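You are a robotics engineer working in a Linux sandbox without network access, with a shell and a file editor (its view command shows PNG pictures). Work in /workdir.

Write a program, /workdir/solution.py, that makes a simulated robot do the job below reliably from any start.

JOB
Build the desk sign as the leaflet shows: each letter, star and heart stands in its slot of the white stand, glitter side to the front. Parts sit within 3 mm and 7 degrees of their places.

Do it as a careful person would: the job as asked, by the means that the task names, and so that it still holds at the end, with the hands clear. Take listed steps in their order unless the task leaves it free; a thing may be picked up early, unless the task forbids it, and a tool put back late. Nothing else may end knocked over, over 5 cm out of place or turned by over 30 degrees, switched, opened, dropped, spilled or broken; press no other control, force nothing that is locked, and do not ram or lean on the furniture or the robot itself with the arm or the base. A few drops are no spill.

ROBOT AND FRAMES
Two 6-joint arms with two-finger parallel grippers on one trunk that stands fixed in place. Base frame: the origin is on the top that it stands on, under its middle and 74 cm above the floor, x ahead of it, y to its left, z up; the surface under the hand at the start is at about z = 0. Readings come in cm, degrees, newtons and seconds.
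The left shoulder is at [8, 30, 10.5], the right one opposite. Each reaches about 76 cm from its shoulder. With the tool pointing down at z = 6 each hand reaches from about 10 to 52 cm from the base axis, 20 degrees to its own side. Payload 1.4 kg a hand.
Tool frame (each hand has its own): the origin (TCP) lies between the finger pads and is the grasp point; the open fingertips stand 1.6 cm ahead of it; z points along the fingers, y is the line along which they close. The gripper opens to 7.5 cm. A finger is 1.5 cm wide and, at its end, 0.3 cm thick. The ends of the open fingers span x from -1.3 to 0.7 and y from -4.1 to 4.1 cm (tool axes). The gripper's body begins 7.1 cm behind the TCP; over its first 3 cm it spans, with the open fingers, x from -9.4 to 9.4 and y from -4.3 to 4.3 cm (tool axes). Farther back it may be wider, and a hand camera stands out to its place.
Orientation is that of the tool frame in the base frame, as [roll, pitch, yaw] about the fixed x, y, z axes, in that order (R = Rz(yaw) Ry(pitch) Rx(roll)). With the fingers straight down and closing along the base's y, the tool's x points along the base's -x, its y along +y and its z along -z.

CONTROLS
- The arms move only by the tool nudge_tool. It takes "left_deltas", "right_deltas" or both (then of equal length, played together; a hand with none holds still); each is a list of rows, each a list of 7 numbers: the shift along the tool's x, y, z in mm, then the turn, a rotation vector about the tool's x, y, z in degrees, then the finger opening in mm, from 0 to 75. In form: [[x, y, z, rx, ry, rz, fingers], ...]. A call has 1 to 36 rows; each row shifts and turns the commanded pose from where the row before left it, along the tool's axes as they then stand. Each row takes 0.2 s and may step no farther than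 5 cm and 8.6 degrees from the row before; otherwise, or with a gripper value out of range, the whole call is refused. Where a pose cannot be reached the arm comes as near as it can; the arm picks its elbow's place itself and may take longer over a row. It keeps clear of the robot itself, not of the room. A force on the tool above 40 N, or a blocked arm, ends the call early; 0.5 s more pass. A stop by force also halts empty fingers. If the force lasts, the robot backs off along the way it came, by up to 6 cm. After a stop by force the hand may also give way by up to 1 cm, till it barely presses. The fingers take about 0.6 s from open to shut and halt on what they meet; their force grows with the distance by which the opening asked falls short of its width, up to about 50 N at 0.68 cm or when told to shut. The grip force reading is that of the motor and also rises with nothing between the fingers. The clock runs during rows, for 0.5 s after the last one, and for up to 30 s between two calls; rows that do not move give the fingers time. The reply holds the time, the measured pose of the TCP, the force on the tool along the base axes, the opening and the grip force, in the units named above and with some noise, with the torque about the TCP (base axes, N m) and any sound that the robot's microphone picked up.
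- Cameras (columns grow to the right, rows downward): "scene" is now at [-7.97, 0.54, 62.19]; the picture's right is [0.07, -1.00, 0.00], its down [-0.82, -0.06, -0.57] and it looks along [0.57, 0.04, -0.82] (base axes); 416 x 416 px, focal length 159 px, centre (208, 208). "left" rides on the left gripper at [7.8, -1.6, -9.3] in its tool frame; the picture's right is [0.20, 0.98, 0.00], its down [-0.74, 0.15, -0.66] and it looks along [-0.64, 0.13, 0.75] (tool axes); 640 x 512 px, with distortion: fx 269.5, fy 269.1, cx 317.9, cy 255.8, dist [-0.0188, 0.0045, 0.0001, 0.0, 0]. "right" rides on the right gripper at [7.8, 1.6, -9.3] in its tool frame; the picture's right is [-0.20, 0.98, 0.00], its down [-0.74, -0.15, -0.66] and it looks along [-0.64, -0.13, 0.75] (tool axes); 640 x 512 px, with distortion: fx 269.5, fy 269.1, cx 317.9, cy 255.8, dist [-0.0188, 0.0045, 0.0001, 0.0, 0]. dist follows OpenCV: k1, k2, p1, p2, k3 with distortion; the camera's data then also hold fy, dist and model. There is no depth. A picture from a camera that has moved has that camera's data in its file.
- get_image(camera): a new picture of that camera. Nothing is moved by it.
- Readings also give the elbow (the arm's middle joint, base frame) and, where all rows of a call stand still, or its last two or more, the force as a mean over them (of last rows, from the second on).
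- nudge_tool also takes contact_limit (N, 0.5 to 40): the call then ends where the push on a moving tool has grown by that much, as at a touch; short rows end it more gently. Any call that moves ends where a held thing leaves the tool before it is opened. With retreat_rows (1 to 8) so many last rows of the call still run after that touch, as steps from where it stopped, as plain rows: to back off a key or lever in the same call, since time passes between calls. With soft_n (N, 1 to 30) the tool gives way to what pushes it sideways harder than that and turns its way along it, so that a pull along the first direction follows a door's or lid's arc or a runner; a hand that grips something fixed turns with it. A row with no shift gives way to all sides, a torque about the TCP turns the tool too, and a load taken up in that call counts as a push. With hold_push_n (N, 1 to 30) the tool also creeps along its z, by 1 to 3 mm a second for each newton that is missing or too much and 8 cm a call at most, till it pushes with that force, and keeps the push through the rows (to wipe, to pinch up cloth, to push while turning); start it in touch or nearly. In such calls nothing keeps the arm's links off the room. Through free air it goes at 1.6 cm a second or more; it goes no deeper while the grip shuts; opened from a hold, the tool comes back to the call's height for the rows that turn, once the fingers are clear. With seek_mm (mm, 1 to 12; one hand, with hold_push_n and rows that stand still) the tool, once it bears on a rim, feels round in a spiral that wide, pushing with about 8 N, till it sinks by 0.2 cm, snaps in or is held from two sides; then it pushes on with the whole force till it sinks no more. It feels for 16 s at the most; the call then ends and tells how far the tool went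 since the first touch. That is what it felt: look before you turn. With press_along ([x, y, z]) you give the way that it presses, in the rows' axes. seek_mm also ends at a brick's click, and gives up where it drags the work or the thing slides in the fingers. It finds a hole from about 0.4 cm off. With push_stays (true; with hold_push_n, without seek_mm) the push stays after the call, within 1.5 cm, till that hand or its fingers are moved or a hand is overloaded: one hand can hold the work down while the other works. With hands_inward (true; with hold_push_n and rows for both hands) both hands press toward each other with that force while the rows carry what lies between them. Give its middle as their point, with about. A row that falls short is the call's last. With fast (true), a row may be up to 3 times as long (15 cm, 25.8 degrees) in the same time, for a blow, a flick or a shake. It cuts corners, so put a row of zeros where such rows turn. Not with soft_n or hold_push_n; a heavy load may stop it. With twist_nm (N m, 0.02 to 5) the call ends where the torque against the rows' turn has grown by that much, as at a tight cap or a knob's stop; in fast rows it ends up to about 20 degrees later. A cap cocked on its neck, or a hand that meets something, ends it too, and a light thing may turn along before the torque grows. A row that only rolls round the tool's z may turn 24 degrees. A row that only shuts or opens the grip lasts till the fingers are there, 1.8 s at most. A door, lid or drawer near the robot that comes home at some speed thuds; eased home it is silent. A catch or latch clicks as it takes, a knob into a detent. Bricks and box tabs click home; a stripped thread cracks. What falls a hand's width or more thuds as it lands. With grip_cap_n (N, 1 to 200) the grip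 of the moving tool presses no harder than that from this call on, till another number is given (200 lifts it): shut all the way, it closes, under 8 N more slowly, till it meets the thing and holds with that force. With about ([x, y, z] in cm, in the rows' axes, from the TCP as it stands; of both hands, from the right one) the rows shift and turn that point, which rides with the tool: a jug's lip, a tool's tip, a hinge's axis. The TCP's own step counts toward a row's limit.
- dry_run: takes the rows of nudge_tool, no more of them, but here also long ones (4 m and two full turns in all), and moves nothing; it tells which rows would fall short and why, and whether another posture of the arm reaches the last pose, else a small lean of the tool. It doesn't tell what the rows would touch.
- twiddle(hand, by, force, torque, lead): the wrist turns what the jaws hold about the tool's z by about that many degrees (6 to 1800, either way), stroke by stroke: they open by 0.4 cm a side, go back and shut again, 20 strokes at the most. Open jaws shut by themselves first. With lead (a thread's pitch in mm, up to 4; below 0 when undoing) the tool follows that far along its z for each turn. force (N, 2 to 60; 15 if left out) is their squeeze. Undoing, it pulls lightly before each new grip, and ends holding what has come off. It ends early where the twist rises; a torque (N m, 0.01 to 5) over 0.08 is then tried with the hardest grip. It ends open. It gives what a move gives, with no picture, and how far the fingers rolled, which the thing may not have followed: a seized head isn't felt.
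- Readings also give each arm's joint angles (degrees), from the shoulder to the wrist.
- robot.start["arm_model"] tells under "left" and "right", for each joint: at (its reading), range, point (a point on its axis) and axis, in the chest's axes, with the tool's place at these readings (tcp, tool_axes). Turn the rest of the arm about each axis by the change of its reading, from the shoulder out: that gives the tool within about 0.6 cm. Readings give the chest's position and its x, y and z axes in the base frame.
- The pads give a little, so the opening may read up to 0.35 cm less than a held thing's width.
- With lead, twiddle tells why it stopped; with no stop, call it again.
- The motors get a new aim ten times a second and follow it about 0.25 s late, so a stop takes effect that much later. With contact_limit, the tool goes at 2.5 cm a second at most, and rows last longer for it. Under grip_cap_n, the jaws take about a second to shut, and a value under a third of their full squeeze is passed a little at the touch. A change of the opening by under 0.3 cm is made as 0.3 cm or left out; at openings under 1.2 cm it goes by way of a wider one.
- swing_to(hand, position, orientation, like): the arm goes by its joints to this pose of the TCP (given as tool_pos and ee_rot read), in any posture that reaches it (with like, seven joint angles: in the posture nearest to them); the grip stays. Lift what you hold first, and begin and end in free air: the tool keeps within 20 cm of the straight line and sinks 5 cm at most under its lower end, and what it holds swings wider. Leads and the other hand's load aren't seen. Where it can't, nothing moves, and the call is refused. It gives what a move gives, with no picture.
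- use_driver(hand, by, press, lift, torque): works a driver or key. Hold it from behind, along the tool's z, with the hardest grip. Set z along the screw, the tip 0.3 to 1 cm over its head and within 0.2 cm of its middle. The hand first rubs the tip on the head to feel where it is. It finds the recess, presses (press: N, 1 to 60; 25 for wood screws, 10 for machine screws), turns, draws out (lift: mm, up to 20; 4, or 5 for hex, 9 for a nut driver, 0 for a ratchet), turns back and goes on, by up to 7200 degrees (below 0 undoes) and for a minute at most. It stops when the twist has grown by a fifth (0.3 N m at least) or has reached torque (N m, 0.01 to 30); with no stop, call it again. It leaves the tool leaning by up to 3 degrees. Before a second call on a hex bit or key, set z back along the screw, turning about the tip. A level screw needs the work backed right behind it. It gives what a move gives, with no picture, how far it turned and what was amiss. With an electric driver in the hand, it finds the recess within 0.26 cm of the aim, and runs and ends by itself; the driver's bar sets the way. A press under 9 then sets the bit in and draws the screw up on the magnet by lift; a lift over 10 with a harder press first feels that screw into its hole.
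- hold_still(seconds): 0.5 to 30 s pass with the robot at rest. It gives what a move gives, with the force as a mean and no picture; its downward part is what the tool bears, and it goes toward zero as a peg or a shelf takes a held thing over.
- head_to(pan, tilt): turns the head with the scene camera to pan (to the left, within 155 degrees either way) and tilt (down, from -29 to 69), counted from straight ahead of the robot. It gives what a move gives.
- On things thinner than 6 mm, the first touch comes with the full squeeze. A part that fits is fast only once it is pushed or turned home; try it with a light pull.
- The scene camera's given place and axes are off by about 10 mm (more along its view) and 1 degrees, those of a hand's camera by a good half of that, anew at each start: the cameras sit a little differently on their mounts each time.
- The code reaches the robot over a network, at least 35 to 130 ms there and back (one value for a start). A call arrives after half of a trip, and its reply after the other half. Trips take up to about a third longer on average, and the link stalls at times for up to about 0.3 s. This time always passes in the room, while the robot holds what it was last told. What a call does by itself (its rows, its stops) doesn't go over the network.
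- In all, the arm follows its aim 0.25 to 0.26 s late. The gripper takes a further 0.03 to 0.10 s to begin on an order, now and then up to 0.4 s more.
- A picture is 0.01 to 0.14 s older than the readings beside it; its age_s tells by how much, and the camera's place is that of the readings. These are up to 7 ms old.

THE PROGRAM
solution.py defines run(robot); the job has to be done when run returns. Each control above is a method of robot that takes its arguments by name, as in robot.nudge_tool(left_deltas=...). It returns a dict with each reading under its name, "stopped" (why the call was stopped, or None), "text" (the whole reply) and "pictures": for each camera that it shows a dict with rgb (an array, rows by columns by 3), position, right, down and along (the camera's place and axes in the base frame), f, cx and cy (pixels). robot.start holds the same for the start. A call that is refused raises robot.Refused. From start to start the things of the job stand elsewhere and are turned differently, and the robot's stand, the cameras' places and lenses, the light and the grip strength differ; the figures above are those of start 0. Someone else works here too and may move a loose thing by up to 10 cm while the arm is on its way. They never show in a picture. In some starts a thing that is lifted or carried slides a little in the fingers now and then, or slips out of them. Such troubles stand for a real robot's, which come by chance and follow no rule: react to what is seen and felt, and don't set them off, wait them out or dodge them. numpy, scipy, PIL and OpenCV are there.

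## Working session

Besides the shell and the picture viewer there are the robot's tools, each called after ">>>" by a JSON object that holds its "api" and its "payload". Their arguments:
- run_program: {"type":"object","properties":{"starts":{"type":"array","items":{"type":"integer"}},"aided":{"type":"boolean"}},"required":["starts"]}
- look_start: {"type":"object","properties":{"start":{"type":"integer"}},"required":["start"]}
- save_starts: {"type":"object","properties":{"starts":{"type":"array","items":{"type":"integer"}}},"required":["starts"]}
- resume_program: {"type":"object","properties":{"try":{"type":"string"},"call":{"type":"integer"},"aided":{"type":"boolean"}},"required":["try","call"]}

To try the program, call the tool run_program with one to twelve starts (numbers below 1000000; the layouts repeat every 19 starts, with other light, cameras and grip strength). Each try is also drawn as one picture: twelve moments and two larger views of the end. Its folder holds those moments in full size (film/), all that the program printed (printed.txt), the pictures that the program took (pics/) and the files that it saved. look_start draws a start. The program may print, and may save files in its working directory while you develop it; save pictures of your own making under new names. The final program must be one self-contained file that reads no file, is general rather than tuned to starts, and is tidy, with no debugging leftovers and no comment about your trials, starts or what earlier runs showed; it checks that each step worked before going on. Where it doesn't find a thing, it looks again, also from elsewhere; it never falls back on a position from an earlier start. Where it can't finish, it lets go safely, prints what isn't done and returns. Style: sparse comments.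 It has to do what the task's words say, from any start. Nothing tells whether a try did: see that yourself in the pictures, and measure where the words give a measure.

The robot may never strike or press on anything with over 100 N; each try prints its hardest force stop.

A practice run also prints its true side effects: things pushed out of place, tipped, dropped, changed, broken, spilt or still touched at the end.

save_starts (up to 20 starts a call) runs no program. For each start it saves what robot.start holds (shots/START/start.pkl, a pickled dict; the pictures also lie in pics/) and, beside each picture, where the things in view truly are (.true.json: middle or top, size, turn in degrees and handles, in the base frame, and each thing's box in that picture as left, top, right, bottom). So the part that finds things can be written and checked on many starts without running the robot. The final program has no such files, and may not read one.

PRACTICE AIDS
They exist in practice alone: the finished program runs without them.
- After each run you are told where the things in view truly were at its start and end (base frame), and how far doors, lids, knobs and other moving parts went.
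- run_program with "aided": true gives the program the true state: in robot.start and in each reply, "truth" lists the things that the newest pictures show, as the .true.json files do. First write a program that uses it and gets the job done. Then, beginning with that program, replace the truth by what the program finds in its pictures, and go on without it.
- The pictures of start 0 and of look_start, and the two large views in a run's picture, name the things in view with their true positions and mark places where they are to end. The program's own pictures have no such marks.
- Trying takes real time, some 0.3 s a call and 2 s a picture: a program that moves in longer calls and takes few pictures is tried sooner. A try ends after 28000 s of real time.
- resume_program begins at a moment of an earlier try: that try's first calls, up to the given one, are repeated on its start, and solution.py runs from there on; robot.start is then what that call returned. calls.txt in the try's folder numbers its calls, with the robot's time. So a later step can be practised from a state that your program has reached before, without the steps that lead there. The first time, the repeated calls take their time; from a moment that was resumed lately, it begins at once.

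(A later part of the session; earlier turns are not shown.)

```bash
cd /workdir; cat src/a_base.py; cat dev/hook.py dev/sub.py dev/x5.py dev/res.py dev/rv.py
```

```text
"""Builds the desk sign: moves each letter, star and heart from its holder into its slot.

Lengths are in cm and angles in radians, unless a name or a call says otherwise.
"""
import collections
import contextlib
import functools
import itertools

import cv2
import numpy as np
from scipy.optimize import linear_sum_assignment
from scipy.spatial.transform import Rotation

DEG = np.pi / 180
HANDS = ("left", "right")


# ---------------------------------------------------------------- poses

def turn(v):
    return cv2.Rodrigues(np.array(v, float))[0]


def turn_of(R):
    return Rotation.from_matrix(R[:3, :3]).as_rotvec()


def pose(p=(0, 0, 0), R=None):
    T = np.eye(4)
    T[:3, 3] = p
    if R is not None:
        T[:3, :3] = R
    return T


def step(v):
    return pose(v[:3], turn(v[3:6]))


def step_of(T):
    return np.r_[T[:3, 3], turn_of(T)]


def planar(x, y, z, yaw):
    return pose((x, y, z), turn((0, 0, yaw)))


def heading(T, degrees):
    return T[:3, :3] @ (np.cos(degrees * DEG), np.sin(degrees * DEG), 0)


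def inv(T):
    return pose(-T[:3, :3].T @ T[:3, 3], T[:3, :3].T)


def is_near(A, B, shift, degrees):
    off = step_of(inv(A) @ B)
    return np.linalg.norm(off[:3]) < shift and np.linalg.norm(off[3:]) < degrees * DEG


def adjoint(T):
    A = np.zeros((6, 6))
    A[:3, :3] = A[3:, 3:] = T[:3, :3]
    A[:3, 3:] = np.cross(T[:3, 3], T[:3, :3].T).T
    return A


def apply(T, P):
    return np.asarray(P) @ T[:3, :3].T + T[:3, 3]


def unit(v):
    v = np.asarray(v, float)
    return v / (np.linalg.norm(v, axis=-1, keepdims=True) + 1e-12)


def frame(x, y, z, p):
    U, _, V = np.linalg.svd(np.array([x, y, z], float).T)
    return pose(p, U @ V)


def moved_spheres(T, S):
    return np.c_[apply(T, S[:, :3]), S[:, 3]]


def lifted(T, dz):
    return pose((0, 0, dz)) @ T


UP, DOWN = np.array([0, 0, 1.0]), np.diag([-1.0, 1, -1])


def tool_at(p, yaw=0.0, lean=0.0):
    """Fingers down; the camera looks toward yaw, and lean swings the fingertips that way."""
    return pose(p, turn((0, 0, yaw)) @ DOWN @ turn((0, -lean, 0)))


class Kinematics:
    """Joints: base yaw, shoulder, elbow, wrist pitch, wrist yaw, roll."""

    def __init__(self, start, hand):
        model = start["arm_model"][hand]
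        point = np.array(model["point"]) + start["chest position"]
        axis = unit(model["axis"])
        tool = frame(*model["tool_axes"], np.add(model["tcp"], start["chest position"]))
        self.base = np.r_[point[0, :2], point[1, 2]]
        self.offset = np.linalg.norm((point[1] - point[0])[:2])
        upper, fore = point[3] - point[1], point[4] - point[3]
        self.upper, self.fore = np.linalg.norm(upper), np.linalg.norm(fore)
        self.crank = model["at"][3] * DEG - np.arctan2(np.cross(upper, fore) @ axis[3], upper @ fore)
        wrist = point[6] + axis[6] * ((point[5] - point[6]) @ axis[6])
        self.link = np.linalg.norm(wrist - point[4])
        self.tip = -apply(inv(tool), wrist)
        span = np.array(model["range"])[[0, 1, 3, 4, 5, 6]]
        span[0] = np.abs(span[0]).min() * np.array([-1, 1])
        span[4] -= 90
        self.span = span * DEG

    def chain(self, q):
        """The tool's pose, and a point and the axis of each joint."""
        R = turn((0, 0, q[0]))
        across = R[:, 1]
        pitch = np.cumsum(q[1:4])
        out = [R @ (np.sin(a), 0, np.cos(a)) for a in (pitch[0], pitch[1] - self.crank, pitch[2])]
        shoulder = self.base + R[:, 0] * self.offset
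        elbow = shoulder + self.upper * out[0]
        knuckle = elbow + self.fore * out[1]
        wrist = knuckle + self.link * out[2]
        bent = R @ turn((0, pitch[2], 0)) @ turn((q[4], 0, 0))
        R = bent @ turn((0, 0, q[5]))
        return (pose(wrist + R @ self.tip, R), np.array([self.base, shoulder, elbow, knuckle, wrist, wrist]),
                np.array([(0, 0, 1), across, across, across, bent[:, 0], bent[:, 2]]))

    def forward(self, q):
        return self.chain(q)[0]

    def solve(self, T):
        """Joint angles for a tool pose, and how far they stay from their limits (below 0: out of reach)."""
        w = apply(T, -self.tip) - self.base
        yaw = np.arctan2(w[1], w[0])
        R = turn((0, 0, -yaw)) @ T[:3, :3]
        pitch = np.arctan2(R[0, 2], R[2, 2]) % (2 * np.pi)
        r = np.hypot(w[0], w[1]) - self.offset - self.link * np.sin(pitch)
        h = w[2] - self.link * np.cos(pitch)
        c = (r * r + h * h - self.upper ** 2 - self.fore ** 2) / (2 * self.upper * self.fore)
        bend = np.arccos(np.clip(c, -1, 1))
        shoulder = np.arctan2(r, h) - np.arctan2(self.fore * np.sin(bend), self.upper + self.fore * np.cos(bend))
        elbow = bend + self.crank
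        q = np.array([yaw, shoulder, elbow, pitch - shoulder - elbow,
                      -np.arcsin(np.clip(R[1, 2], -1, 1)), np.arctan2(R[1, 0], R[1, 1])])
        spare = min((q - self.span[:, 0]).min(), (self.span[:, 1] - q).min(), (bend - 20 * DEG) / 2,
                    (np.hypot(w[0], w[1]) - 6) / 20)
        return q, spare - max(0.0, c - 1)

    def reaches(self, q):
        """Whether the robot, given the tool's pose, would take this posture."""
        same, spare = self.solve(self.forward(q))
        return spare > 0 and np.allclose(same, q, atol=0.01)


# ================= development hooks
import pickle, time, traceback, builtins
np.set_printoptions(linewidth=200, suppress=True, precision=2)
_N = [0, 0]
def yaw_of(T): return np.arctan2(T[1, 0], T[0, 0])
_T0 = time.time()
_C = collections.Counter()
_LOG = []
def _log(*a):
    _LOG.append('[%d] ' % _N[1] + ' '.join(map(str, a)))
    open('log.txt', 'a').write(_LOG[-1] + '\n')
def print(*a):
    _log('PRINT', *a); builtins.print('[%d]' % _N[1], *a)
def _wrap(cls, name, before=None, after=None):
    f = getattr(cls, name)
    def g(self, *a, **k):
        if before: before(self, *a, **k)
        r = f(self, *a, **k)
        if after: after(self, r, *a, **k)
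        return r
    setattr(cls, name, g)
def _sd(v): return np.r_[v[:3] * 10, v[3:] / DEG]
def _state(w):
    return dict(model=w.model.save(), parents=[None if l.parent is None else w.model.links.index(l.parent) for l in w.model.links],
                found=[t.found for t in w.things], unseen=[s.unseen for s in w.spots], astray=[t.astray for t in w.things],
                parts={n: (None if p.spot is None else w.spots.index(p.spot), p.flipped) for n, p in w.parts.items()},
                hands=[(h.joints.read.copy(), h.width, h.opening, h.part and h.part.name, h.command.copy()) for h in w.hands])
def _truth(w, view):
    things = getattr(view, 'truth', None)
    if not things: return ''
    things = things['things'] if isinstance(things, dict) else things
    for o in things:
        _TR[o['name'] + (str(o['centre'][1] > 0) if 'holder' in o['name'] else '')] = o
    txt = ''
    st = _TR.get('sign stand')
    for h in w.hands:
        if h.part and st:
            key = {'red star': 'star', 'blue star': 'star', 'heart': 'heart'}.get(h.part.name, h.part.name.lower() + ' letter')
            S = planar(*st['centre'][:2], .8, st['yaw'] * DEG) @ inv(w.stand.pose())
            c = apply(S @ h.part.pose(), h.part.boxes[0][0])
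            cand = [o for o in things if o['name'].endswith(' ' + key)]
            if cand:
                o = min(cand, key=lambda o: np.linalg.norm(o['centre'] - c))
                txt += ' true %s tilt %s/%.0f' % ((S @ h.part.pose())[:3, :3].T @ (o['centre'] - c) * 10, o['tilt'], np.arccos(min(1, (S @ h.part.pose())[2, 2])) / DEG)
    return txt
_TR = {}
def _before_take(w, view): w._pre = _state(w)
def _after_take(w, r, view):
    if not hasattr(view, 'number'): return
    pickle.dump(dict(pre=w._pre, post=_state(w), pic=view.raw, eye=view.eye and view.eye.name, truth=view.truth), open('v%03d.pkl' % view.number, 'wb'))
    txt = ' '.join('%s%s:%d/%.2f' % ('!' if missing(s) else '', t.name[:3], s.due, s.share) for t, s in view.supports.items() if s.due > 4 and (missing(s) or not isinstance(t, Part) or t.parent in [h.tool for h in w.hands]))
    for h in w.hands:
        for p in w.parts.values():
            if p.parent is h.tool and p.found:
                txt += ' | grip d %s sd %s' % (_sd(step_of(inv(w._pre['model'][0][w.model.links.index(p)]) @ p.T))[[0, 1, 2, 4]], _sd(p.sigma())[[0, 2, 4]])
    _log('  v%03d' % view.number, view.eye.name if view.eye else 'scene', txt, _truth(w, view))
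def _after_pic(w, view, eye):
    view.number = _N[0]; _N[0] += 1; view.raw = w.robot.last_picture; view.truth = w.robot.last_truth
    pickle.dump(dict(pre=_state(w), post=_state(w), pic=view.raw, eye=view.eye and view.eye.name, truth=view.truth), open('v%03d.pkl' % view.number, 'wb'))
_wrap(World, 'take_in', _before_take, _after_take)
_wrap(World, 'picture', None, _after_pic)
def _spot(w, s): return s and w.spots.index(s)
_wrap(Job, 'pick', lambda j, p, h, side, lean: (_C.update(['pick']), _log('PICK', p.name, h.name, side, lean, 'from', _spot(j.world, p.spot), 't=%d' % (time.time() - _T0))))
_wrap(Job, 'place', lambda j, h, s, f: (setattr(j.world, '_spot', (s, f)), _log('PLACE', h.part.name, _spot(j.world, s), f)), lambda j, r, h, s, f: (setattr(j.world, '_spot', None), s.part and _log('  seated', _sd(step_of(inv(s.seat(f)) @ s.part.T)))))
_wrap(Job, 'settle', None, lambda j, r, h, *a: (_C.update(['land'] if h.part else []), _log('  settled')))
_wrap(Job, 'inspect', lambda j, h: (_C.update(['inspect']), _log('INSPECT', h.unsure)))
_wrap(Job, 'survey', lambda j: (_C.update(['survey']), _log('SURVEY', [t.astray for t in j.world.carriers])))
_wrap(Job, 'identify', None, lambda j, r: _log('identified', [(p.name, _spot(j.world, p.spot), p.flipped) for p in j.world.parts.values()]))
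def _after_play(h, stopped, path, *a, **k):
    w = _W[0]; r = h.reply; txt = ''
    if h.part and getattr(w, '_spot', None):
        e = _sd(step_of(inv(w._spot[0].pose(w._spot[1])) @ h.part.pose()))
        if e[2] < 24: _log('    foot', e, 'cmd-read', (h.command[:3, 3] - read_pose(r, h.name)[:3, 3]) * 10, 'F', r[h.name + '_wrist_force'], 'w', h.width)
    off = np.abs(h.joints.read - h.commanded()).max() / DEG
    if stopped or off > 2.5 or 'short' in r['text'] or 'ound' in r['text']: _log('    !!', stopped, (h.joints.read - h.commanded()) / DEG, [l for l in r['text'].split('\n') if not l.startswith(('left', 'right', 'chest', 'head', 'clock'))])
_wrap(Hand, 'play', None, _after_play)
_W = []
_wrap(World, '__init__', lambda w, robot: _W.append(w))
class _Robot:
    def __init__(s, r): s._r = r; s.start = r.start; s.Refused = r.Refused
    def __getattr__(s, n):
        def f(**k):
            r = getattr(s._r, n)(**k); _N[1] += 1
            if n == 'get_image': s.last_picture = dict(r['pictures'][k['camera']]); s.last_truth = r.get('truth')
            if r.get('stopped') or 'ound' in r.get('text', ''): _log('    reply', n, r['stopped'], [l for l in r['text'].split('\n') if not l.startswith(('left', 'right', 'chest', 'head'))])
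            return r
        return f
_run = run
def run(robot):
    pickle.dump({k: v for k, v in robot.start.items()}, open('start.pkl', 'wb'))
    try: _run(_Robot(robot))
    except Exception: print(traceback.format_exc()[-700:])
    print('real', round(time.time() - _T0), 'cpu', round(time.process_time()), dict(_C))
_wrap(World, 'find', None, lambda w, r, view, thing, least: _log('  find', thing.name, r, thing.hint[:2, 3], round(yaw_of(thing.hint) / DEG)))

def _g(g): return 'at %s way %s w %.1f' % (apply(g.T, PAD), g.T[:3, :3] @ INWARD, g.width)
_wrap(Job, 'gather', lambda j, p, h, g, o: (_C.update(['gather']), _log('GATHER', p.name, h.name, _g(g), o, 't=%d' % (time.time() - _T0))))
_wrap(Job, 'hand_over', lambda j, h: (_C.update(['pass']), _log('PASS', h.part.name, h.name, 't=%d' % (time.time() - _T0))))
_wrap(Job, 'close_in', lambda j, h, p, g, *a: p.spot or _log('  close in', h.name, _g(g), p.centre()), lambda j, r, h, p, g, *a: _log('  closed', h.width, _sd(step_of(inv(p.pose() @ g.T) @ h.tool.pose()))))
_wrap(Job, 'recover', lambda j, p: (_C.update(['recover']), _log('RECOVER', p.name, p.centre())))
_wrap(Job, 'examine', lambda j, p, at: _log('  examine', at), lambda j, r, p, at: _log('  examined', r, r and (p.centre(), p.pose()[2, :3], _spot(j.world, p.spot))))
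_wrap(Job, 'confirm', lambda j, p: (_C.update(['confirm']), _log('CONFIRM', p.name)))
_wrap(Job, 'set_down', lambda j, h: _log('SET DOWN'))
_wrap(Job, 'audit', lambda j: _log('AUDIT'), lambda j, r: _log('audited', *[str(_sd(step_of(inv(p.spot.T) @ p.T))[2:5].round(1)) for p in j.world.parts.values() if p.spot]))
_wrap(World, 'refit', lambda w, v, p, c: setattr(w, '_T', p.T), lambda w, r, v, p, c: _log('  refit', r, _sd(step_of(inv(w._T) @ p.T))))
_wrap(Job, 'deliver', lambda j, h: setattr(j.world, '_spot', None))
def sub(f,a,b,n=1):
    f='/workdir/src/'+{'a':'a_base','b':'b_shapes','c':'c_vision','d':'d_filter','e':'e_hand','f':'f_world','g':'g_plan','h':'h_job'}[f]+'.py'
    s=open(f).read(); assert s.count(a)>=1,(f,a); open(f,'w').write(s.replace(a,b,n))
def between(f,a,b,new):
    f='/workdir/src/'+{'a':'a_base','b':'b_shapes','c':'c_vision','d':'d_filter','e':'e_hand','f':'f_world','g':'g_plan','h':'h_job'}[f]+'.py'
    s=open(f).read(); i=s.index(a); j=s.index(b,i) if b else len(s); open(f,'w').write(s[:i]+new+s[j:])

_ARM = {}
_RNG = []
def _after_pick(j, r, p, h, *a):
    if not _RNG: _RNG.append(np.random.default_rng(int(abs(h.robot.start['left_tool_pos'][0]) * 100 + abs(h.robot.start['right_tool_pos'][1]) * 1000)))
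    if p not in _ARM and _RNG[0].uniform() < _P: _ARM['hand'] = h.name
    _ARM[p] = 1
_P = .4
_wrap(Job, 'pick', None, _after_pick)
def _nudge(s, **k):
    rows = k.get(_ARM.get('hand', '') + '_deltas')
    if rows and len(rows) >= 8:
        i = int(_RNG[0].uniform(.2, 1) * (len(rows) - 5)); _ARM.pop('hand')
        for r in rows[i:i + 4]: r[6] = 17.0
        _log('FORCED DROP')
    return _Robot.__getattr__(s, 'nudge_tool')(**k)
_Robot.nudge_tool = _nudge
def _loose_truth(w, view):
    things = getattr(view, 'truth', None)
    if not things: return
    things = things['things'] if isinstance(things, dict) else things
    for p in w.parts.values():
        if p.spot is None and p.parent is None and np.any(p.T[:3, 3]):
            key = {'red star': 'star', 'blue star': 'star', 'heart': 'heart'}.get(p.name, p.name.lower() + ' letter')
            cand = [o for o in things if o['name'].endswith(' ' + key) and (o['tilt'] > 4 or key != 'star')]
            txt = cand and str([cand[0][k] for k in ('centre', 'tilt', 'yaw', 'foot_top_z')])
            if cand and txt != _ARM.get('txt'): _ARM['txt'] = txt; _log('  TRUE', p.name, txt)
_wrap(World, 'see', None, lambda w, v, *a: _loose_truth(w, v))

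def _restore(robot, run, n):
    import glob
    d = '/workdir/runs/' + run
    robot.start = pickle.load(open(d + '/start.pkl', 'rb'))
    pickle.dump(robot.start, open('start.pkl', 'wb'))
    job = Job(robot); w = job.world
    st = pickle.load(open(d + '/v%03d.pkl' % n, 'rb'))['post']
    w.model.restore(st['model'])
    for l, p in zip(w.model.links, st['parents']): l.parent = None if p is None else w.model.links[p]
    for t, f in zip(w.things, st['found']): t.found = f
    for sp, u in zip(w.spots, st['unseen']): sp.unseen = u; sp.part = None
    for nme, (k, f) in st['parts'].items():
        p = w.parts[nme]; p.spot = None if k is None else w.spots[k]; p.flipped = f
        if p.spot: p.spot.part = p
    for h, (read, width, op, part, cmd) in zip(w.hands, st['hands']):
        h.joints.read = read; h.width = width; h.opening = op; h.part = w.parts[part] if part else None; h.command = cmd
    return job
def run(robot):
    try: _experiment(_Robot(robot))
    except Exception: print(traceback.format_exc())
    _log('real time', round(time.time() - _T0))
from lib import *
class Replay:
    def __init__(s,run):
        s.dir=glob.glob(f'/workdir/runs/{int(run):03d}_*')[0] if str(run).isdigit() else run
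        class R: pass
        s.robot=R();s.robot.start=pickle.load(open(s.dir+'/start.pkl','rb'));s.w=World(s.robot)
    def load(s,n,which='post'):
        d=pickle.load(open(s.dir+'/v%03d.pkl'%n,'rb'));st=d[which];w=s.w
        w.model.restore(st['model'])
        for l,p in zip(w.model.links,st['parents']): l.parent=None if p is None else w.model.links[p]
        for t,f in zip(w.things,st['found']): t.found=f
        for sp,u in zip(w.spots,st['unseen']): sp.unseen=u;sp.part=None
        for nme,(k,f) in st['parts'].items():
            p=w.parts[nme];p.spot=None if k is None else w.spots[k];p.flipped=f
            if p.spot: p.spot.part=p
        for h,(read,width,op,part,cmd) in zip(w.hands,st['hands']):
            h.joints.read=read;h.width=width;h.opening=op;h.part=w.parts[part] if part else None;h.command=cmd
        v=View(d['pic']);v.eye=next((h for h in w.hands if h.name==d['eye']),None);v.camera=v.eye.camera if v.eye else w.head_camera;v.T=v.camera.pose();v.pic=d['pic']
        return v
    def show(s,v,centre=None,half=80,sc=4,gamma=.6,dots=True,label=''):
        w=s.w;E=w.edges(v);back=inv(v.T)
        im=(255*(v.rgb/255)**gamma).astype(np.uint8);x0=y0=0
        if centre is not None:
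            c=v.pixels(apply(back,centre));x0,y0=np.clip(c-half,0,np.array(v.size)-2*half).astype(int);im=im[y0:y0+2*half,x0:x0+2*half]
        im=cv2.resize(im,None,fx=sc,fy=sc,interpolation=cv2.INTER_CUBIC)
        M=w.model.match(v,v.camera,E,2)
        for t,(P,D,c) in E.items() if dots else ():
            U=v.pixels(apply(back@t.pose(),P));u,n,clear=M[t];hit=(np.abs(np.sum((u-U)*n,1))<1.2)&(clear>.1)
            for u,h in zip(U,hit): cv2.circle(im,tuple(np.round(((u-(x0,y0)+.5)*sc-.5)*16).astype(int)),18,(0,255,0) if h else (255,0,255),-1,cv2.LINE_AA,4)
        im=(im[::-1,::-1,::-1] if v.eye else im[...,::-1]).copy()
        cv2.putText(im,label,(4,14),0,.5,(0,255,255),1);return im
if __name__=='__main__':
    r=Replay(sys.argv[1]);name=sys.argv[2];ims=[]
    for n in map(int,sys.argv[3:]):
        v=r.load(n)
        if name=='-': ims.append(r.show(v,None,sc=1,label=str(n)))
        else: ims.append(r.show(v,apply(r.w.parts[name].pose(),(0,0,2)),half=70,sc=3,label=str(n)))
    sheet(ims,2 if name=='-' else 3)
```

```bash
cd /workdir; cat dev/lib.py dev/ev.py; grep -n "refit" runs/021_start*/log.txt | sed 's/runs.021_start//' | cut -c1-110 | head -70
```

```text
import pickle,sys,glob,time,os
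import numpy as np
np.set_printoptions(linewidth=200,suppress=True,precision=2)
for _f in sorted(glob.glob('/workdir/src/[a-y]_*.py')): exec(compile(open(_f).read(),_f,'exec'))
def rpose(r,h): return pose(r[h+'_tool_pos'],Rotation.from_euler('xyz',r[h+'_ee_rot'],degrees=True).as_matrix())
def overlay(view,bodies,sc=1.5,gamma=.7,crop=None,flip=True,col=(0,255,0)):
    im=(255*(view.rgb/255)**gamma).astype(np.uint8);x0=y0=0
    if crop: x0,y0,x1,y1=crop;im=im[y0:y1,x0:x1]
    im=cv2.resize(im,None,fx=sc,fy=sc,interpolation=cv2.INTER_CUBIC)
    for (s,T),(P,D,c) in zip(bodies,view.edges(bodies)):
        for u in view.pixels(apply(T,P)): cv2.circle(im,tuple(np.round(((u-(x0,y0)+.5)*sc-.5)*16).astype(int)),12,col,-1,cv2.LINE_AA,4)
    return (im[::-1,::-1,::-1] if flip else im[...,::-1]).copy()
def sheet(ims,cols,name='/workdir/z.png'):
    H=max(i.shape[0] for i in ims);W=max(i.shape[1] for i in ims)
    ims=[cv2.copyMakeBorder(i,0,H-i.shape[0],0,W-i.shape[1],0) for i in ims]
    while len(ims)%cols: ims.append(ims[0]*0)
    cv2.imwrite(name,np.vstack([np.hstack(ims[r:r+cols]) for r in range(0,len(ims),cols)]))
def adj(T):
    R=T[:3,:3];p=T[:3,3];S=np.array([[0,-p[2],p[1]],[p[2],0,-p[0]],[-p[1],p[0],0]])
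    return np.block([[R,S@R],[np.zeros((3,3)),R]])
def rigid_fit(view,edges,T,reaches=(6,4,3,2,2),prior=None):
    P,D,c=edges
    for reach in reaches:
        u,n,w=view.match(apply(T,P),D@T[:3,:3].T,c,reach)
        for it in range(4):
            Q=apply(T,P);r=np.sum((u-view.pixels(Q))*n,1)
            g=np.c_[n,-np.sum(n*Q[:,:2],1)/Q[:,2]]*view.f/Q[:,2:]@T[:3,:3]
            J=np.c_[g,np.cross(P,g)];W=w/(1+(r/(reach/5))**2)**2
            H=J.T@(J*W[:,None])+(np.eye(6)*1e-3 if prior is None else prior);T=T@step(np.linalg.solve(H,J.T@(W*r)))
    return T,H,r,w
import sys,glob,re
d=glob.glob('/workdir/runs/*'+sys.argv[1])[0];a,b=int(sys.argv[2]),int(sys.argv[3]);keep=sys.argv[4] if len(sys.argv)>4 else '';seen=set();out=[]
for l in open(d+'/log.txt'):
    m=re.match(r'\[(\d+)\] +(.*)',l)
    if not m: continue
    n,t=int(m[1]),m[2]
    if t.startswith('TRUE'):
        if t in seen: continue
        seen.add(t)
    if not a<=n<=b or t.startswith(('settled','SURVEY','identified','find')) or (t.startswith('foot') and 'f' not in keep) or (re.match(r'v\d',t) and 'v' not in keep): continue
    t=re.sub(r'boa:\S+ ?|hol:\S+ ?|array|cmd-read.*F|PRINT |Looking again: |\| grip.*?sd \[.*?\]| t=\d+','',t);t=re.sub(r'-?\d+\.\d\d',lambda m:m[0] if abs(float(m[0]))<1.01 else '%.1f'%float(m[0]),t)
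    out.append('%d %s'%(n,re.sub(r'\s+',' ',re.sub(r'[(),]',' ',t)).replace('[ ','[').replace(' ]',']')[:120]))
print('\n'.join(out))
120/log.txt:182:[185]   refit True [-0.12 -0.39  0.88 -0.37 -1.24  0.03]
121/log.txt:93:[95]   refit False [0. 0. 0. 0. 0. 0.]
121/log.txt:96:[97]   refit True [ 0.37 -0.05 -0.03 -0.24 -7.66 -0.02]
121/log.txt:116:[116]   refit False [0. 0. 0. 0. 0. 0.]
121/log.txt:119:[118]   refit True [-0.17 -0.03  1.39 -0.15 -5.56 -0.08]
121/log.txt:141:[138]   refit False [0. 0. 0. 0. 0. 0.]
121/log.txt:144:[140]   refit True [ 0.59 -0.04  1.06 -0.08 -7.15 -0.12]
121/log.txt:166:[160]   refit True [-0.62 -0.1  -1.92 -0.26 12.62  0.13]
121/log.txt:323:[356]   refit True [-1.42 -0.05 -1.06 -0.16 -3.61 -0.01]
122/log.txt:93:[97]   refit True [ 1.17  0.1  -3.76  0.08 -0.7  -0.08]
122/log.txt:185:[212]   refit False [0. 0. 0. 0. 0. 0.]
122/log.txt:188:[214]   refit False [0. 0. 0. 0. 0. 0.]
122/log.txt:191:[216]   refit False [0. 0. 0. 0. 0. 0.]
122/log.txt:195:[221]   refit True [ 0.58 -0.01 -0.02  0.01 -0.04  0.05]
122/log.txt:205:[232]   refit True [ 0.05 -0.    0.05  0.03  0.02  0.04]
122/log.txt:215:[243]   refit True [-0.36 -0.01 -1.44  0.03  0.92  0.02]
122/log.txt:225:[254]   refit True [ 0.04 -0.   -0.08  0.04 -0.24  0.02]
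122/log.txt:235:[265]   refit True [ 0.   -0.    0.04  0.02 -0.    0.01]
122/log.txt:245:[276]   refit True [ 0.01 -0.01  0.07  0.03 -0.09  0.01]
122/log.txt:255:[287]   refit True [-0.11 -0.01  0.15  0.01  0.02  0.02]
122/log.txt:265:[298]   refit True [-2.01 -0.01 -2.51  0.06  2.12 -0.02]
122/log.txt:275:[309]   refit True [-0.09 -0.04  0.08  0.02 -0.14  0.  ]
122/log.txt:285:[320]   refit True [-0.14 -0.56 -0.24  0.15 -0.17 -0.06]
122/log.txt:293:[327]   refit False [ 0.  0.  0.  0. -0.  0.]
122/log.txt:296:[329]   refit False [ 0.  0.  0.  0. -0. -0.]
122/log.txt:299:[331]   refit False [ 0.  0.  0. -0. -0.  0.]
122/log.txt:307:[338]   refit False [ 0.  0.  0. -0.  0. -0.]
122/log.txt:310:[340]   refit False [ 0.  0.  0. -0.  0. -0.]
122/log.txt:313:[342]   refit False [ 0.  0.  0.  0. -0. -0.]
122/log.txt:321:[349]   refit False [ 0.  0.  0.  0.  0. -0.]
122/log.txt:324:[351]   refit False [ 0.  0.  0.  0.  0. -0.]
122/log.txt:327:[353]   refit False [ 0.  0.  0.  0.  0. -0.]
122/log.txt:335:[360]   refit False [ 0.  0.  0. -0. -0. -0.]
122/log.txt:338:[362]   refit False [ 0.  0.  0.  0. -0. -0.]
122/log.txt:341:[364]   refit False [ 0.  0.  0. -0.  0. -0.]
122/log.txt:349:[371]   refit False [ 0.  0.  0. -0. -0. -0.]
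122/log.txt:352:[373]   refit False [ 0.  0.  0.  0. -0.  0.]
122/log.txt:355:[375]   refit False [ 0.  0.  0.  0.  0. -0.]
122/log.txt:363:[382]   refit False [0. 0. 0. 0. 0. 0.]
122/log.txt:366:[384]   refit False [ 0.  0.  0.  0.  0. -0.]
122/log.txt:369:[386]   refit False [ 0.  0.  0.  0. -0.  0.]
122/log.txt:377:[393]   refit False [0. 0. 0. 0. 0. 0.]
122/log.txt:380:[395]   refit False [ 0.  0.  0. -0.  0. -0.]
122/log.txt:383:[397]   refit False [0. 0. 0. 0. 0. 0.]
122/log.txt:391:[404]   refit False [ 0.  0.  0.  0. -0. -0.]
122/log.txt:394:[406]   refit False [ 0.  0.  0.  0.  0. -0.]
122/log.txt:397:[408]   refit False [0. 0. 0. 0. 0. 0.]
122/log.txt:405:[415]   refit False [ 0.  0.  0.  0.  0. -0.]
122/log.txt:408:[417]   refit False [ 0.  0.  0. -0. -0. -0.]
122/log.txt:411:[419]   refit False [0. 0. 0. 0. 0. 0.]
122/log.txt:419:[426]   refit False [ 0.  0.  0.  0. -0.  0.]
122/log.txt:422:[428]   refit False [ 0.  0.  0. -0. -0.  0.]
122/log.txt:425:[430]   refit False [ 0.  0.  0. -0.  0.  0.]
122/log.txt:433:[437]   refit False [ 0.  0.  0. -0. -0. -0.]
122/log.txt:436:[439]   refit False [ 0.  0.  0.  0. -0.  0.]
122/log.txt:439:[441]   refit False [ 0.  0.  0. -0.  0.  0.]
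122/log.txt:447:[448]   refit False [ 0.  0.  0. -0.  0. -0.]
122/log.txt:450:[450]   refit False [ 0.  0.  0.  0.  0. -0.]
122/log.txt:453:[452]   refit False [ 0.  0.  0. -0.  0. -0.]
122/log.txt:461:[459]   refit False [ 0.  0.  0. -0. -0.  0.]
122/log.txt:464:[461]   refit False [ 0.  0.  0. -0. -0. -0.]
122/log.txt:467:[463]   refit False [ 0.  0.  0.  0.  0. -0.]
122/log.txt:475:[470]   refit False [ 0.  0.  0. -0. -0.  0.]
122/log.txt:478:[472]   refit False [ 0.  0.  0. -0.  0. -0.]
122/log.txt:481:[474]   refit False [ 0.  0.  0.  0. -0. -0.]
122/log.txt:489:[481]   refit False [ 0.  0.  0.  0. -0. -0.]
122/log.txt:492:[483]   refit False [ 0.  0.  0. -0. -0. -0.]
122/log.txt:495:[485]   refit False [ 0.  0.  0. -0.  0.  0.]
122/log.txt:503:[492]   refit False [0. 0. 0. 0. 0. 0.]
122/log.txt:506:[494]   refit False [ 0.  0.  0. -0.  0. -0.]
```

```bash
cd /workdir; sed -n 1,235p src/b_shapes.py | cut -c1-170
```

```text
# ---------------------------------------------------------------- shapes

# The parts are dark but glossy: seen at a slant their faces show SHEEN, nearly edge-on GLARE.
WALL, TABLE, MAT, WOOD, WOOD_SIDE, STONE, STONE_SIDE, GLARE, SHEEN, SLOT, SIDE, BACK, GOLD, RED, BLUE = range(15)
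COLOURS = np.array([(190, 190, 190), (195, 168, 125), (120, 180, 178), (196, 172, 137), (108, 100, 74),
                    (178, 175, 178), (104, 108, 108), (165, 160, 150), (85, 85, 80), (54, 52, 52), (52, 50, 50),
                    (36, 31, 23), (60, 44, 13), (52, 15, 13), (23, 31, 62)], np.float32)
UPRIGHT, ABOUT_FACE = pose(R=turn((90 * DEG, 0, 0))), planar(0, 0, 0, np.pi)


def area(loop):
    return np.sum(loop[:, 0] * np.roll(loop[:, 1], -1) - loop[:, 1] * np.roll(loop[:, 0], -1)) / 2


def box(x0, x1, y0, y1):
    return np.array([(x0, y0), (x1, y0), (x1, y1), (x0, y1)], float)


def arc(x, y, rx, ry, start, end, n):
    a = np.linspace(start, end, n) * DEG
    return np.c_[x + rx * np.cos(a), y + ry * np.sin(a)]


class Solid:
    """Flat faces to draw, and points along the edges to look for in pictures."""

    def __init__(self, glossy=False):
        self.faces, self.glossy = [], glossy
        self.edges = np.zeros((0, 5, 3))  # point, direction, normals of both faces, (outline only, 0, 0)

    def add_edge(self, a, b, n1, n2, gap, outline=False, trim=0.08):
        length = np.linalg.norm(b - a)
        n = max(1, round(length / gap))
        trim = min(trim, length / 4)
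        along = trim + (np.arange(n) + 0.5) / n * (length - 2 * trim)
        d = (b - a) / length
        self.edges = np.concatenate([self.edges, [(a + t * d, d, n1, n2, (outline, 0, 0)) for t in along]])

    def add_prism(self, loops, lo, hi, T, caps, side, gap, top=None):
        up = T[:3, 2]
        rims = {lo: [], hi: []}
        for k, loop in enumerate(loops):
            loop = np.array(loop, float)
            if (area(loop) > 0) != (k == 0):
                loop = loop[::-1]
            low, high = (apply(T, np.c_[loop, np.full(len(loop), z)]) for z in (lo, hi))
            rims[lo].append(low)
            rims[hi].append(high)
            normals = unit(np.cross(np.roll(low, -1, 0) - low, up))
            for i, n in enumerate(normals):
                j = (i + 1) % len(loop)
                self.faces.append(([np.array([low[i], low[j], high[j], high[i]])], n,
                                   top if top and n[2] > 0.9 else side))
                if gap:
                    self.add_edge(low[i], low[j], n, -up, gap)
                    self.add_edge(high[i], high[j], n, up, gap)
                    if np.cross(n, normals[j]) @ up > 0:
                        self.add_edge(low[j], high[j], n, normals[j], gap, outline=top is None)
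        self.faces += [(rims[lo], -up, caps[0]), (rims[hi], up, caps[1])]
        return self

    def add_patch(self, loop, z, label, gap):
        rim, up = np.c_[loop, np.full(len(loop), z)], np.array([0, 0, 1.0])
        self.faces.append(([rim + 0.02 * up], up, label))
        for a, b in zip(rim, np.roll(rim, -1, 0)) if gap else ():
            self.add_edge(a, b, up, up, gap, trim=0.15)
        return self


BOARD_TOP, BOARD_SIZE = 0.8, (82.0, 34.0)
STAND_SIZE, STEP_TOP = (32.0, 9.8, 6.2), 2.2
SLOT_SIZE, SLOT_DEPTH = (2.35, 1.34), 1.2
STAND_SLOTS = ([((i - 2.5) * 5.2, 2.42, STAND_SIZE[2]) for i in range(6)]
               + [((i - 1.5) * 5.2, -2.72, STEP_TOP) for i in range(4)])
HOLDER_SIZE = (19.0, 13.0, 1.7)
HOLDER_SLOTS = [(x, 4.5, HOLDER_SIZE[2]) for x in (-6.8, 0, 6.8)] + [(x, -4.5, HOLDER_SIZE[2]) for x in (-3.6, 3.6)]
THICKNESS = 1.2


def mirrored(half):
    half = np.array(half, float)
    return np.vstack([half, half[half[:, 0] > 0][::-1] * (-1, 1)])


# Parts are seen from the front, with the origin under the middle of the tab.
BAR = 1.6
TAB, FOOT = box(-1.1, 1.1, 0, SLOT_DEPTH), [(-1.8, BAR), (-1.8, SLOT_DEPTH), (1.8, SLOT_DEPTH), (1.8, BAR)]
OUTLINES = {
    "star": [mirrored([(1.33, BAR), (1.02, 3.11), (2.17, 4.12), (0.62, 4.3), (0, 5.72)]),
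             mirrored([(1.05, BAR), (0, 2.4)])],
    "heart": [mirrored([(0.53, BAR), (1.09, 2.16), (1.61, 2.75), (1.96, 3.38), (2.11, 4.08), (1.96, 4.76),
                        (1.6, 5.15), (1.08, 5.32), (0.53, 5.14), (0.23, 4.88), (0, 4.47)])],
    "A": [mirrored([(2.25, BAR), (0.49, 5.52)]), mirrored([(0.55, 3.2), (0, 4.53)]),
          mirrored([(1.22, BAR), (0.92, 2.45)])],
    "E": [[(1.36, BAR), (1.36, 2.39), (-0.46, 2.39), (-0.46, 3.2), (1.16, 3.2), (1.16, 3.96), (-0.46, 3.96),
           (-0.46, 4.74), (1.35, 4.74), (1.35, 5.53), (-1.38, 5.53), (-1.38, BAR)]],
    "O": [arc(0, 3.7, 2.14, 2.14, -70, 250, 19), arc(0, 3.69, 1.23, 1.27, 0, 337.5, 16)],
    "S": [[(0.95, BAR), (1.46, 2.05), (1.78, 2.63), (1.63, 3.21), (1.21, 3.67), (0.51, 3.98), (-0.19, 4.14),
           (-0.56, 4.32), (-0.65, 4.57), (-0.38, 4.8), (0.19, 4.87), (0.62, 4.76), (0.87, 4.43), (1.68, 4.71),
           (1.39, 5.2), (0.89, 5.53), (0.2, 5.65), (-0.53, 5.62), (-1.15, 5.28), (-1.48, 4.77), (-1.47, 4.19),
           (-1.16, 3.7), (-0.56, 3.46), (0.12, 3.3), (0.62, 3.1), (0.9, 2.76), (0.62, 2.46), (0.06, 2.37),
           (-0.5, 2.45), (-0.85, 2.7), (-0.93, 2.97), (-1.72, 2.87), (-1.63, 2.32), (-1.25, 1.89), (-0.88, BAR)]],
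    "T": [mirrored([(0.44, BAR), (0.44, 4.69), (1.67, 4.69), (1.67, 5.52)])],
    "U": [mirrored([(0.8, BAR), (1.33, 2.09), (1.63, 2.82), (1.63, 5.51), (0.76, 5.51), (0.76, 2.99), (0.57, 2.56),
                    (0, 2.39)])],
    "V": [mirrored([(0.51, BAR), (1.96, 5.52), (1.03, 5.52), (0, 2.76)])],
}


def slot_rim(x, y):
    return box(-1, 1, -1, 1) * SLOT_SIZE / 2 + (x, y)


def make_board():
    w, d = np.array(BOARD_SIZE) / 2
    solid = Solid().add_patch(box(-w - 25, w + 25, -d - 30, d + 8), -BOARD_TOP, TABLE, None)
    solid.add_prism([box(-w, w, -d, d)], -BOARD_TOP, 0, pose(), (MAT, MAT), WOOD_SIDE, 1.5)
    solid.edges = solid.edges[np.abs(solid.edges[:, 0, 2]) < 0.01]
    return solid


def make_stand():
    w, d, h = STAND_SIZE[0] / 2, STAND_SIZE[1] / 2, STAND_SIZE[2]
    profile = [(-d, 0), (d, 0), (d, h), (0, h), (0, STEP_TOP), (-d, STEP_TOP)]
    solid = Solid().add_prism([profile], -w, w, frame((0, 1, 0), (0, 0, 1), (1, 0, 0), (0, 0, 0)),
                              (STONE_SIDE, STONE_SIDE), STONE_SIDE, 0.7, top=STONE)
    solid.edges = solid.edges[solid.edges[:, 0, 2] > 0.01]
    for x, y, z in STAND_SLOTS:
        solid.add_patch(slot_rim(x, y), z, SLOT, 0.3)
    return solid


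def make_holder(r=0.6):
    w, d = HOLDER_SIZE[0] / 2 - r, HOLDER_SIZE[1] / 2 - r
    corners = [(w, d), (-w, d), (-w, -d), (w, -d)]
    rim = np.vstack([arc(x, y, r, r, 90 * i, 90 * i + 90, 4) for i, (x, y) in enumerate(corners)])
    solid = Solid().add_prism([rim], 0, HOLDER_SIZE[2], pose(), (WOOD, WOOD), WOOD_SIDE, 0.5)
    for x, y, z in HOLDER_SLOTS:
        solid.add_patch(slot_rim(x, y), z, SLOT, 0.3)
    return solid


def part_loops(name):
    outline, *holes = OUTLINES[name.split()[-1]]
    return [np.vstack([FOOT, outline]), *map(np.array, holes)]


def make_part(name, glitter):
    solid = Solid(glossy=True).add_prism([TAB], -0.59, 0.57, UPRIGHT, (SIDE, SIDE), SIDE, 0.25)
    return solid.add_prism(part_loops(name), -0.59, 0.57, UPRIGHT, (BACK, glitter), SIDE, 0.25)


def fill_part(name, gap):
    """Points all through a part."""
    def inside(loop, p):
        return cv2.pointPolygonTest(np.float32(loop), p, False) > 0
    outline, *holes = part_loops(name)
    grid = itertools.product(np.arange(-2.4, 2.41, gap), np.arange(gap / 2, 6, gap))
    flat = [p for p in grid if inside(TAB, p) or (inside(outline, p) and not any(inside(hole, p) for hole in holes))]
    return np.array([(x, y, z) for x, z in flat for y in np.linspace(-0.48, 0.48, 6)])


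PAD = np.array([-0.4, 0, 0.25])  # the middle of the fingers' hold, in the tool frame
INWARD = np.array([np.sin(20 * DEG), 0, np.cos(20 * DEG)])  # the way in which the wedge-shaped fingers point


class Gripper:
    """The shape of a hand in its tool frame. The two hands are mirror images."""

    TIP = [(0.78, 0.27, 1.68), (0.71, 0.01, 1.65), (-0.49, -0.02, 1.55), (-3.62, 0.12, -2.13)]
    NEAR = [(0.76, 2.55, -6.01), (0.82, 2.51, -5.32), (0.78, 0.76, -1.09)]
    FAR = [(0.69, 2.44, -6.79), (0.82, 2.3, -4.79), (0.82, 0.73, -1.11)]
    PLATE = [(0.8, -3.01, -6.27), (0.89, -1.8, -6.3)]

    def __init__(self, hand):
        self.side = 1 if hand == "right" else -1

    def finger(self, points, width, sign):
        return (np.array(points, float) + (0, width / 2, 0)) * (1, sign * self.side, 1)

    def outline(self, width):
        """Edges of the wide-open fingers as the hand's own camera sees them."""
        P, D = [], []
        for sign, line in ((1, self.NEAR + self.TIP[:2]), (1, self.TIP[2:]), (-1, self.FAR + self.TIP), (-1, self.PLATE)):
            line = self.finger(line, width, sign)
            for a, b in zip(line, line[1:]):
                n = int(np.clip(np.linalg.norm(b - a) / 0.25, 2, 14))
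                for t in np.linspace(0.15, 0.85, n) if n > 2 else (0.4, 0.6):
                    P.append(a + t * (b - a))
                    D.append(unit(b - a) * sign * self.side)
        return np.array(P), np.array(D), np.tile([1.0, 0, 0], (len(P), 1))

    def pieces(self, width):
        """Convex pieces that hold the whole hand."""
        def slab(*levels):
            return [(x, y, z) for z, back, thick in levels for x in (0.8, back) for y in (0, thick)]
        finger = [slab((1.7, -0.55, 0.3), (-1, -2.7, 0.8)), slab((-1, -2.7, 0.8), (-4.7, -6, 2.45)),
                  slab((-4.7, -6, 2.45), (-6.2, -9.4, 2.6), (-7.3, -9.4, 2.6))]
        plate = [(x, y, z) for x in (0.8, -2) for y in (0, -3.7) for z in (-6.1, -7.4)]
        body = [(x, y, z) for x in (0.7, -9.4) for y in (-4.3, 4.3) for z in (-7, -10)]
        motor = [(x - 4.4, y, z) for x, y in arc(0, 0, 3.2, 3.2, 0, 315, 8) for z in (-10, -20)]
        return ([self.finger(p, width, s) for p in finger for s in (1, -1)]
                + [self.finger(plate, width, -1), np.array(body), np.array(motor)])

    def boom(self):
        return corners((5, 1.6 * self.side, -11), (5, 2.8, 4))

    @functools.cache
    def spheres(self, width):
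        """Spheres (x, y, z, radius) that cover the hand; those of the fingers are mere points."""
        depth, back, thick = (-1.7, 1, 4.7, 6.2, 7.3), (-0.55, -2.7, -6, -9.4, -9.4), (0.3, 0.8, 2.45, 2.6, 2.6)
        S = [(x, y, -8.5, 1.5) for x in np.linspace(-8.2, -0.4, 5) for y in np.linspace(-3.1, 3.1, 4)]
        S += [(-4.4, 0, z, 3.5) for z in (-12, -15, -18)] + [(7.8, 1.6 * self.side, -9.3, 2), (4, self.side, -11, 2)]
        for d in np.linspace(depth[0], depth[-1], 12):
            edge, t = np.interp(d, depth, back), np.interp(d, depth, thick)
            S += [(x, s * (width / 2 + y), -d, 0) for x in np.linspace(edge, 0.8, int((0.8 - edge) / 1.2) + 2)
                  for y in (0, t) for s in (1, -1)]
        return np.array(S)


def corners(centre, half):
    return centre + np.array(list(itertools.product((-1, 1), repeat=3))) * half


class Boxes:
    """Boxes, each given by its pose and half its size."""

    def __init__(self, boxes):
        self.back, self.halves = np.array([inv(T) for T, _ in boxes]), np.array([half for _, half in boxes])

    def gaps(self, P):
        d = np.abs(P @ self.back[:, :3, :3].transpose(0, 2, 1) + self.back[:, None, :3, 3]) - self.halves[:, None]
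        return (np.linalg.norm(np.maximum(d, 0), axis=2) + np.minimum(d.max(2), 0)).min(0)
```

```bash
cd /workdir; python dev/ev.py 021_start122 1240 1330 v | head -70; grep -n "refit True" runs/021_start12[2-7]/log.txt | awk -F'[][]' '{split($4,a," "); if (a[5]>3||a[5]<-3) print}' | cut -c1-120
```

```text
1241 v348 right sta:61/0.88 S:19/0.86 
1249 v349 right sta:57/0.91 S:16/0.77 
1256 v350 right sta:60/0.89 !E:13/0.07 
1256 seated [-0.07 0.22 -0. -0.02 -0.06 -0.23]
1256 PICK A left 0 15 from 13
1259 v351 left sta:89/0.82 
1261 v352 left sta:87/0.88 
1265 v353 left sta:70/0.92 !
1266 closed 1.1 [0.19 0.16 -0.21 0.01 -0.15 -0.53]
1267 v354 left sta:21/0.92 A:17/1.00 
1269 v355 left sta:20/0.87 !A:25/0.40 
1269 INSPECT True
1271 v356 left sta:20/0.59 A:32/0.60 
1272 !! None [-0.3 -2.0 2.8 -1.3 0.37 0.39] []
1273 v357 right A:23/0.72 
1273 v357 right A:19/0.81 
1273 refit True [4.5 -0.06 -0.13 -0.18 -21.3 -0.03]
1274 !! None [-0.4 -1.9 2.7 -1.1 0.24 0.1] []
1275 v358 right A:19/0.77 
1276 v359 left sta:22/0.46 A:36/0.48 
1277 PLACE A 10 0
1279 v360 left A:37/0.53 
1281 v361 left !A:14/0.34 
1283 v362 left !A:16/0.31 
1288 !! None [-0.26 -1.9 -2.8 3.8 -0.44 -0.16] []
1289 INSPECT True
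1291 v363 left A:38/0.54 
1293 v364 right A:31/0.74 
1293 v364 right A:28/1.00 
1293 refit True [-3.1 0.08 1.3 0.24 20. 0.15]
1295 v365 right A:29/1.00 
1296 v366 left A:28/0.71 
1297 PLACE A 8 0
1299 v367 left sta:64/0.90 A:23/0.68 
1301 v368 left sta:42/0.80 A:18/0.68 
1303 v369 left sta:39/0.90 A:7/0.89 
1308 !! None [0.14 -1.2 -2.1 2.9 0.12 0.15] []
1309 INSPECT True
1311 v370 left sta:72/0.89 A:27/0.68 
1313 v371 right sta:110/0.96 A:12/0.55 !E:74/0.20 !blu:72/0.20 
1313 refit False [0. 0. 0. -0. -0. -0.]
1315 v372 right sta:111/0.97 A:12/0.71 !E:74/0.20 !blu:66/0.20 
1315 refit False [0. 0. 0. 0. -0. 0.]
1317 v373 right sta:108/0.99 A:10/0.74 !E:74/0.20 !blu:68/0.20 
1317 v373 right sta:108/0.99 A:13/1.00 !E:76/0.20 !blu:69/0.20 
1317 refit True [1.0 0.04 -3.1 0.03 -1.3 -0.03]
1319 v374 right sta:113/0.98 A:18/1.00 !E:76/0.25 !blu:70/0.26 
1320 v375 left sta:69/0.92 A:33/0.71 
1321 PLACE A 8 0
1323 v376 left sta:64/0.85 A:35/0.73 
1325 v377 left sta:45/0.78 A:25/0.77 
1327 v378 left sta:36/0.89 A:12/0.85 
runs/021_start122/log.txt:1442:[1273]   refit True [  4.53  -0.06  -0.13  -0.18 -21.3   -0.03]
runs/021_start122/log.txt:1464:[1293]   refit True [-3.11  0.08  1.26  0.24 20.    0.15]
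runs/021_start127/log.txt:161:[170]   refit True [-0.58  0.06 -1.68  0.13  3.69 -0.14]
```

```bash
cd /workdir/dev; python rv.py ../runs/021_start122 A 355 356 357 358 364 371
```

```text
(no output)
```

View /workdir/z.png

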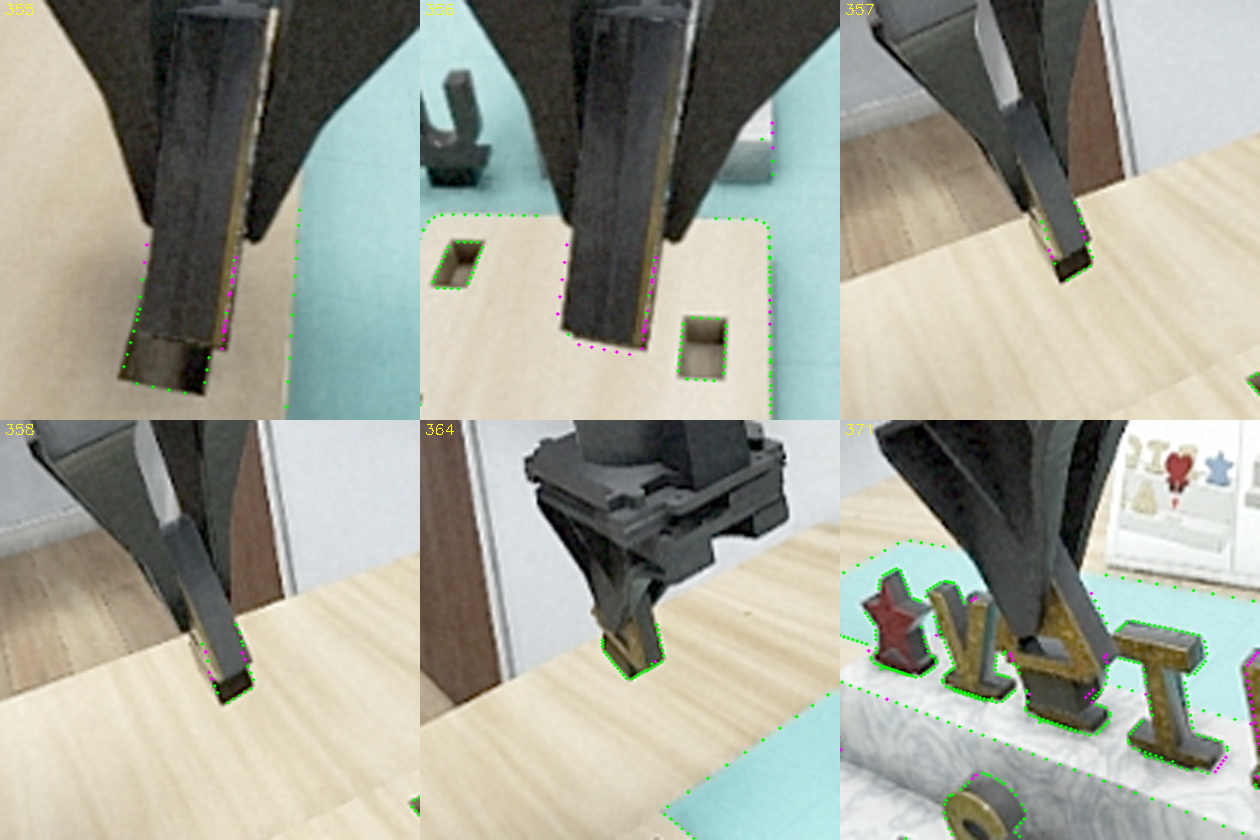

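```bash
cd /workdir/dev; python ev.py 021_start121 90 165 v | grep -B1 refit | grep -v "^--" | cut -c1-90
```

```text
95 v033 right sta:107/0.99 T:21/0.52 
95 refit False [0. 0. 0. 0. 0. 0.]
97 v034 right sta:99/0.96 T:17/0.78 
97 refit True [0.37 -0.05 -0.03 -0.24 -7.7 -0.02]
116 v041 right sta:104/0.98 T:21/0.42 
116 refit False [0. 0. 0. 0. 0. 0.]
118 v042 right sta:139/0.96 T:17/0.72 
118 refit True [-0.17 -0.03 1.4 -0.15 -5.6 -0.08]
138 v049 right sta:105/0.99 T:28/0.63 
138 refit False [0. 0. 0. 0. 0. 0.]
140 v050 right sta:137/0.94 T:16/0.70 
140 refit True [0.59 -0.04 1.1 -0.08 -7.2 -0.12]
160 v057 right sta:79/0.98 T:33/1.00 
160 refit True [-0.62 -0.1 -1.9 -0.26 12.6 0.13]
```

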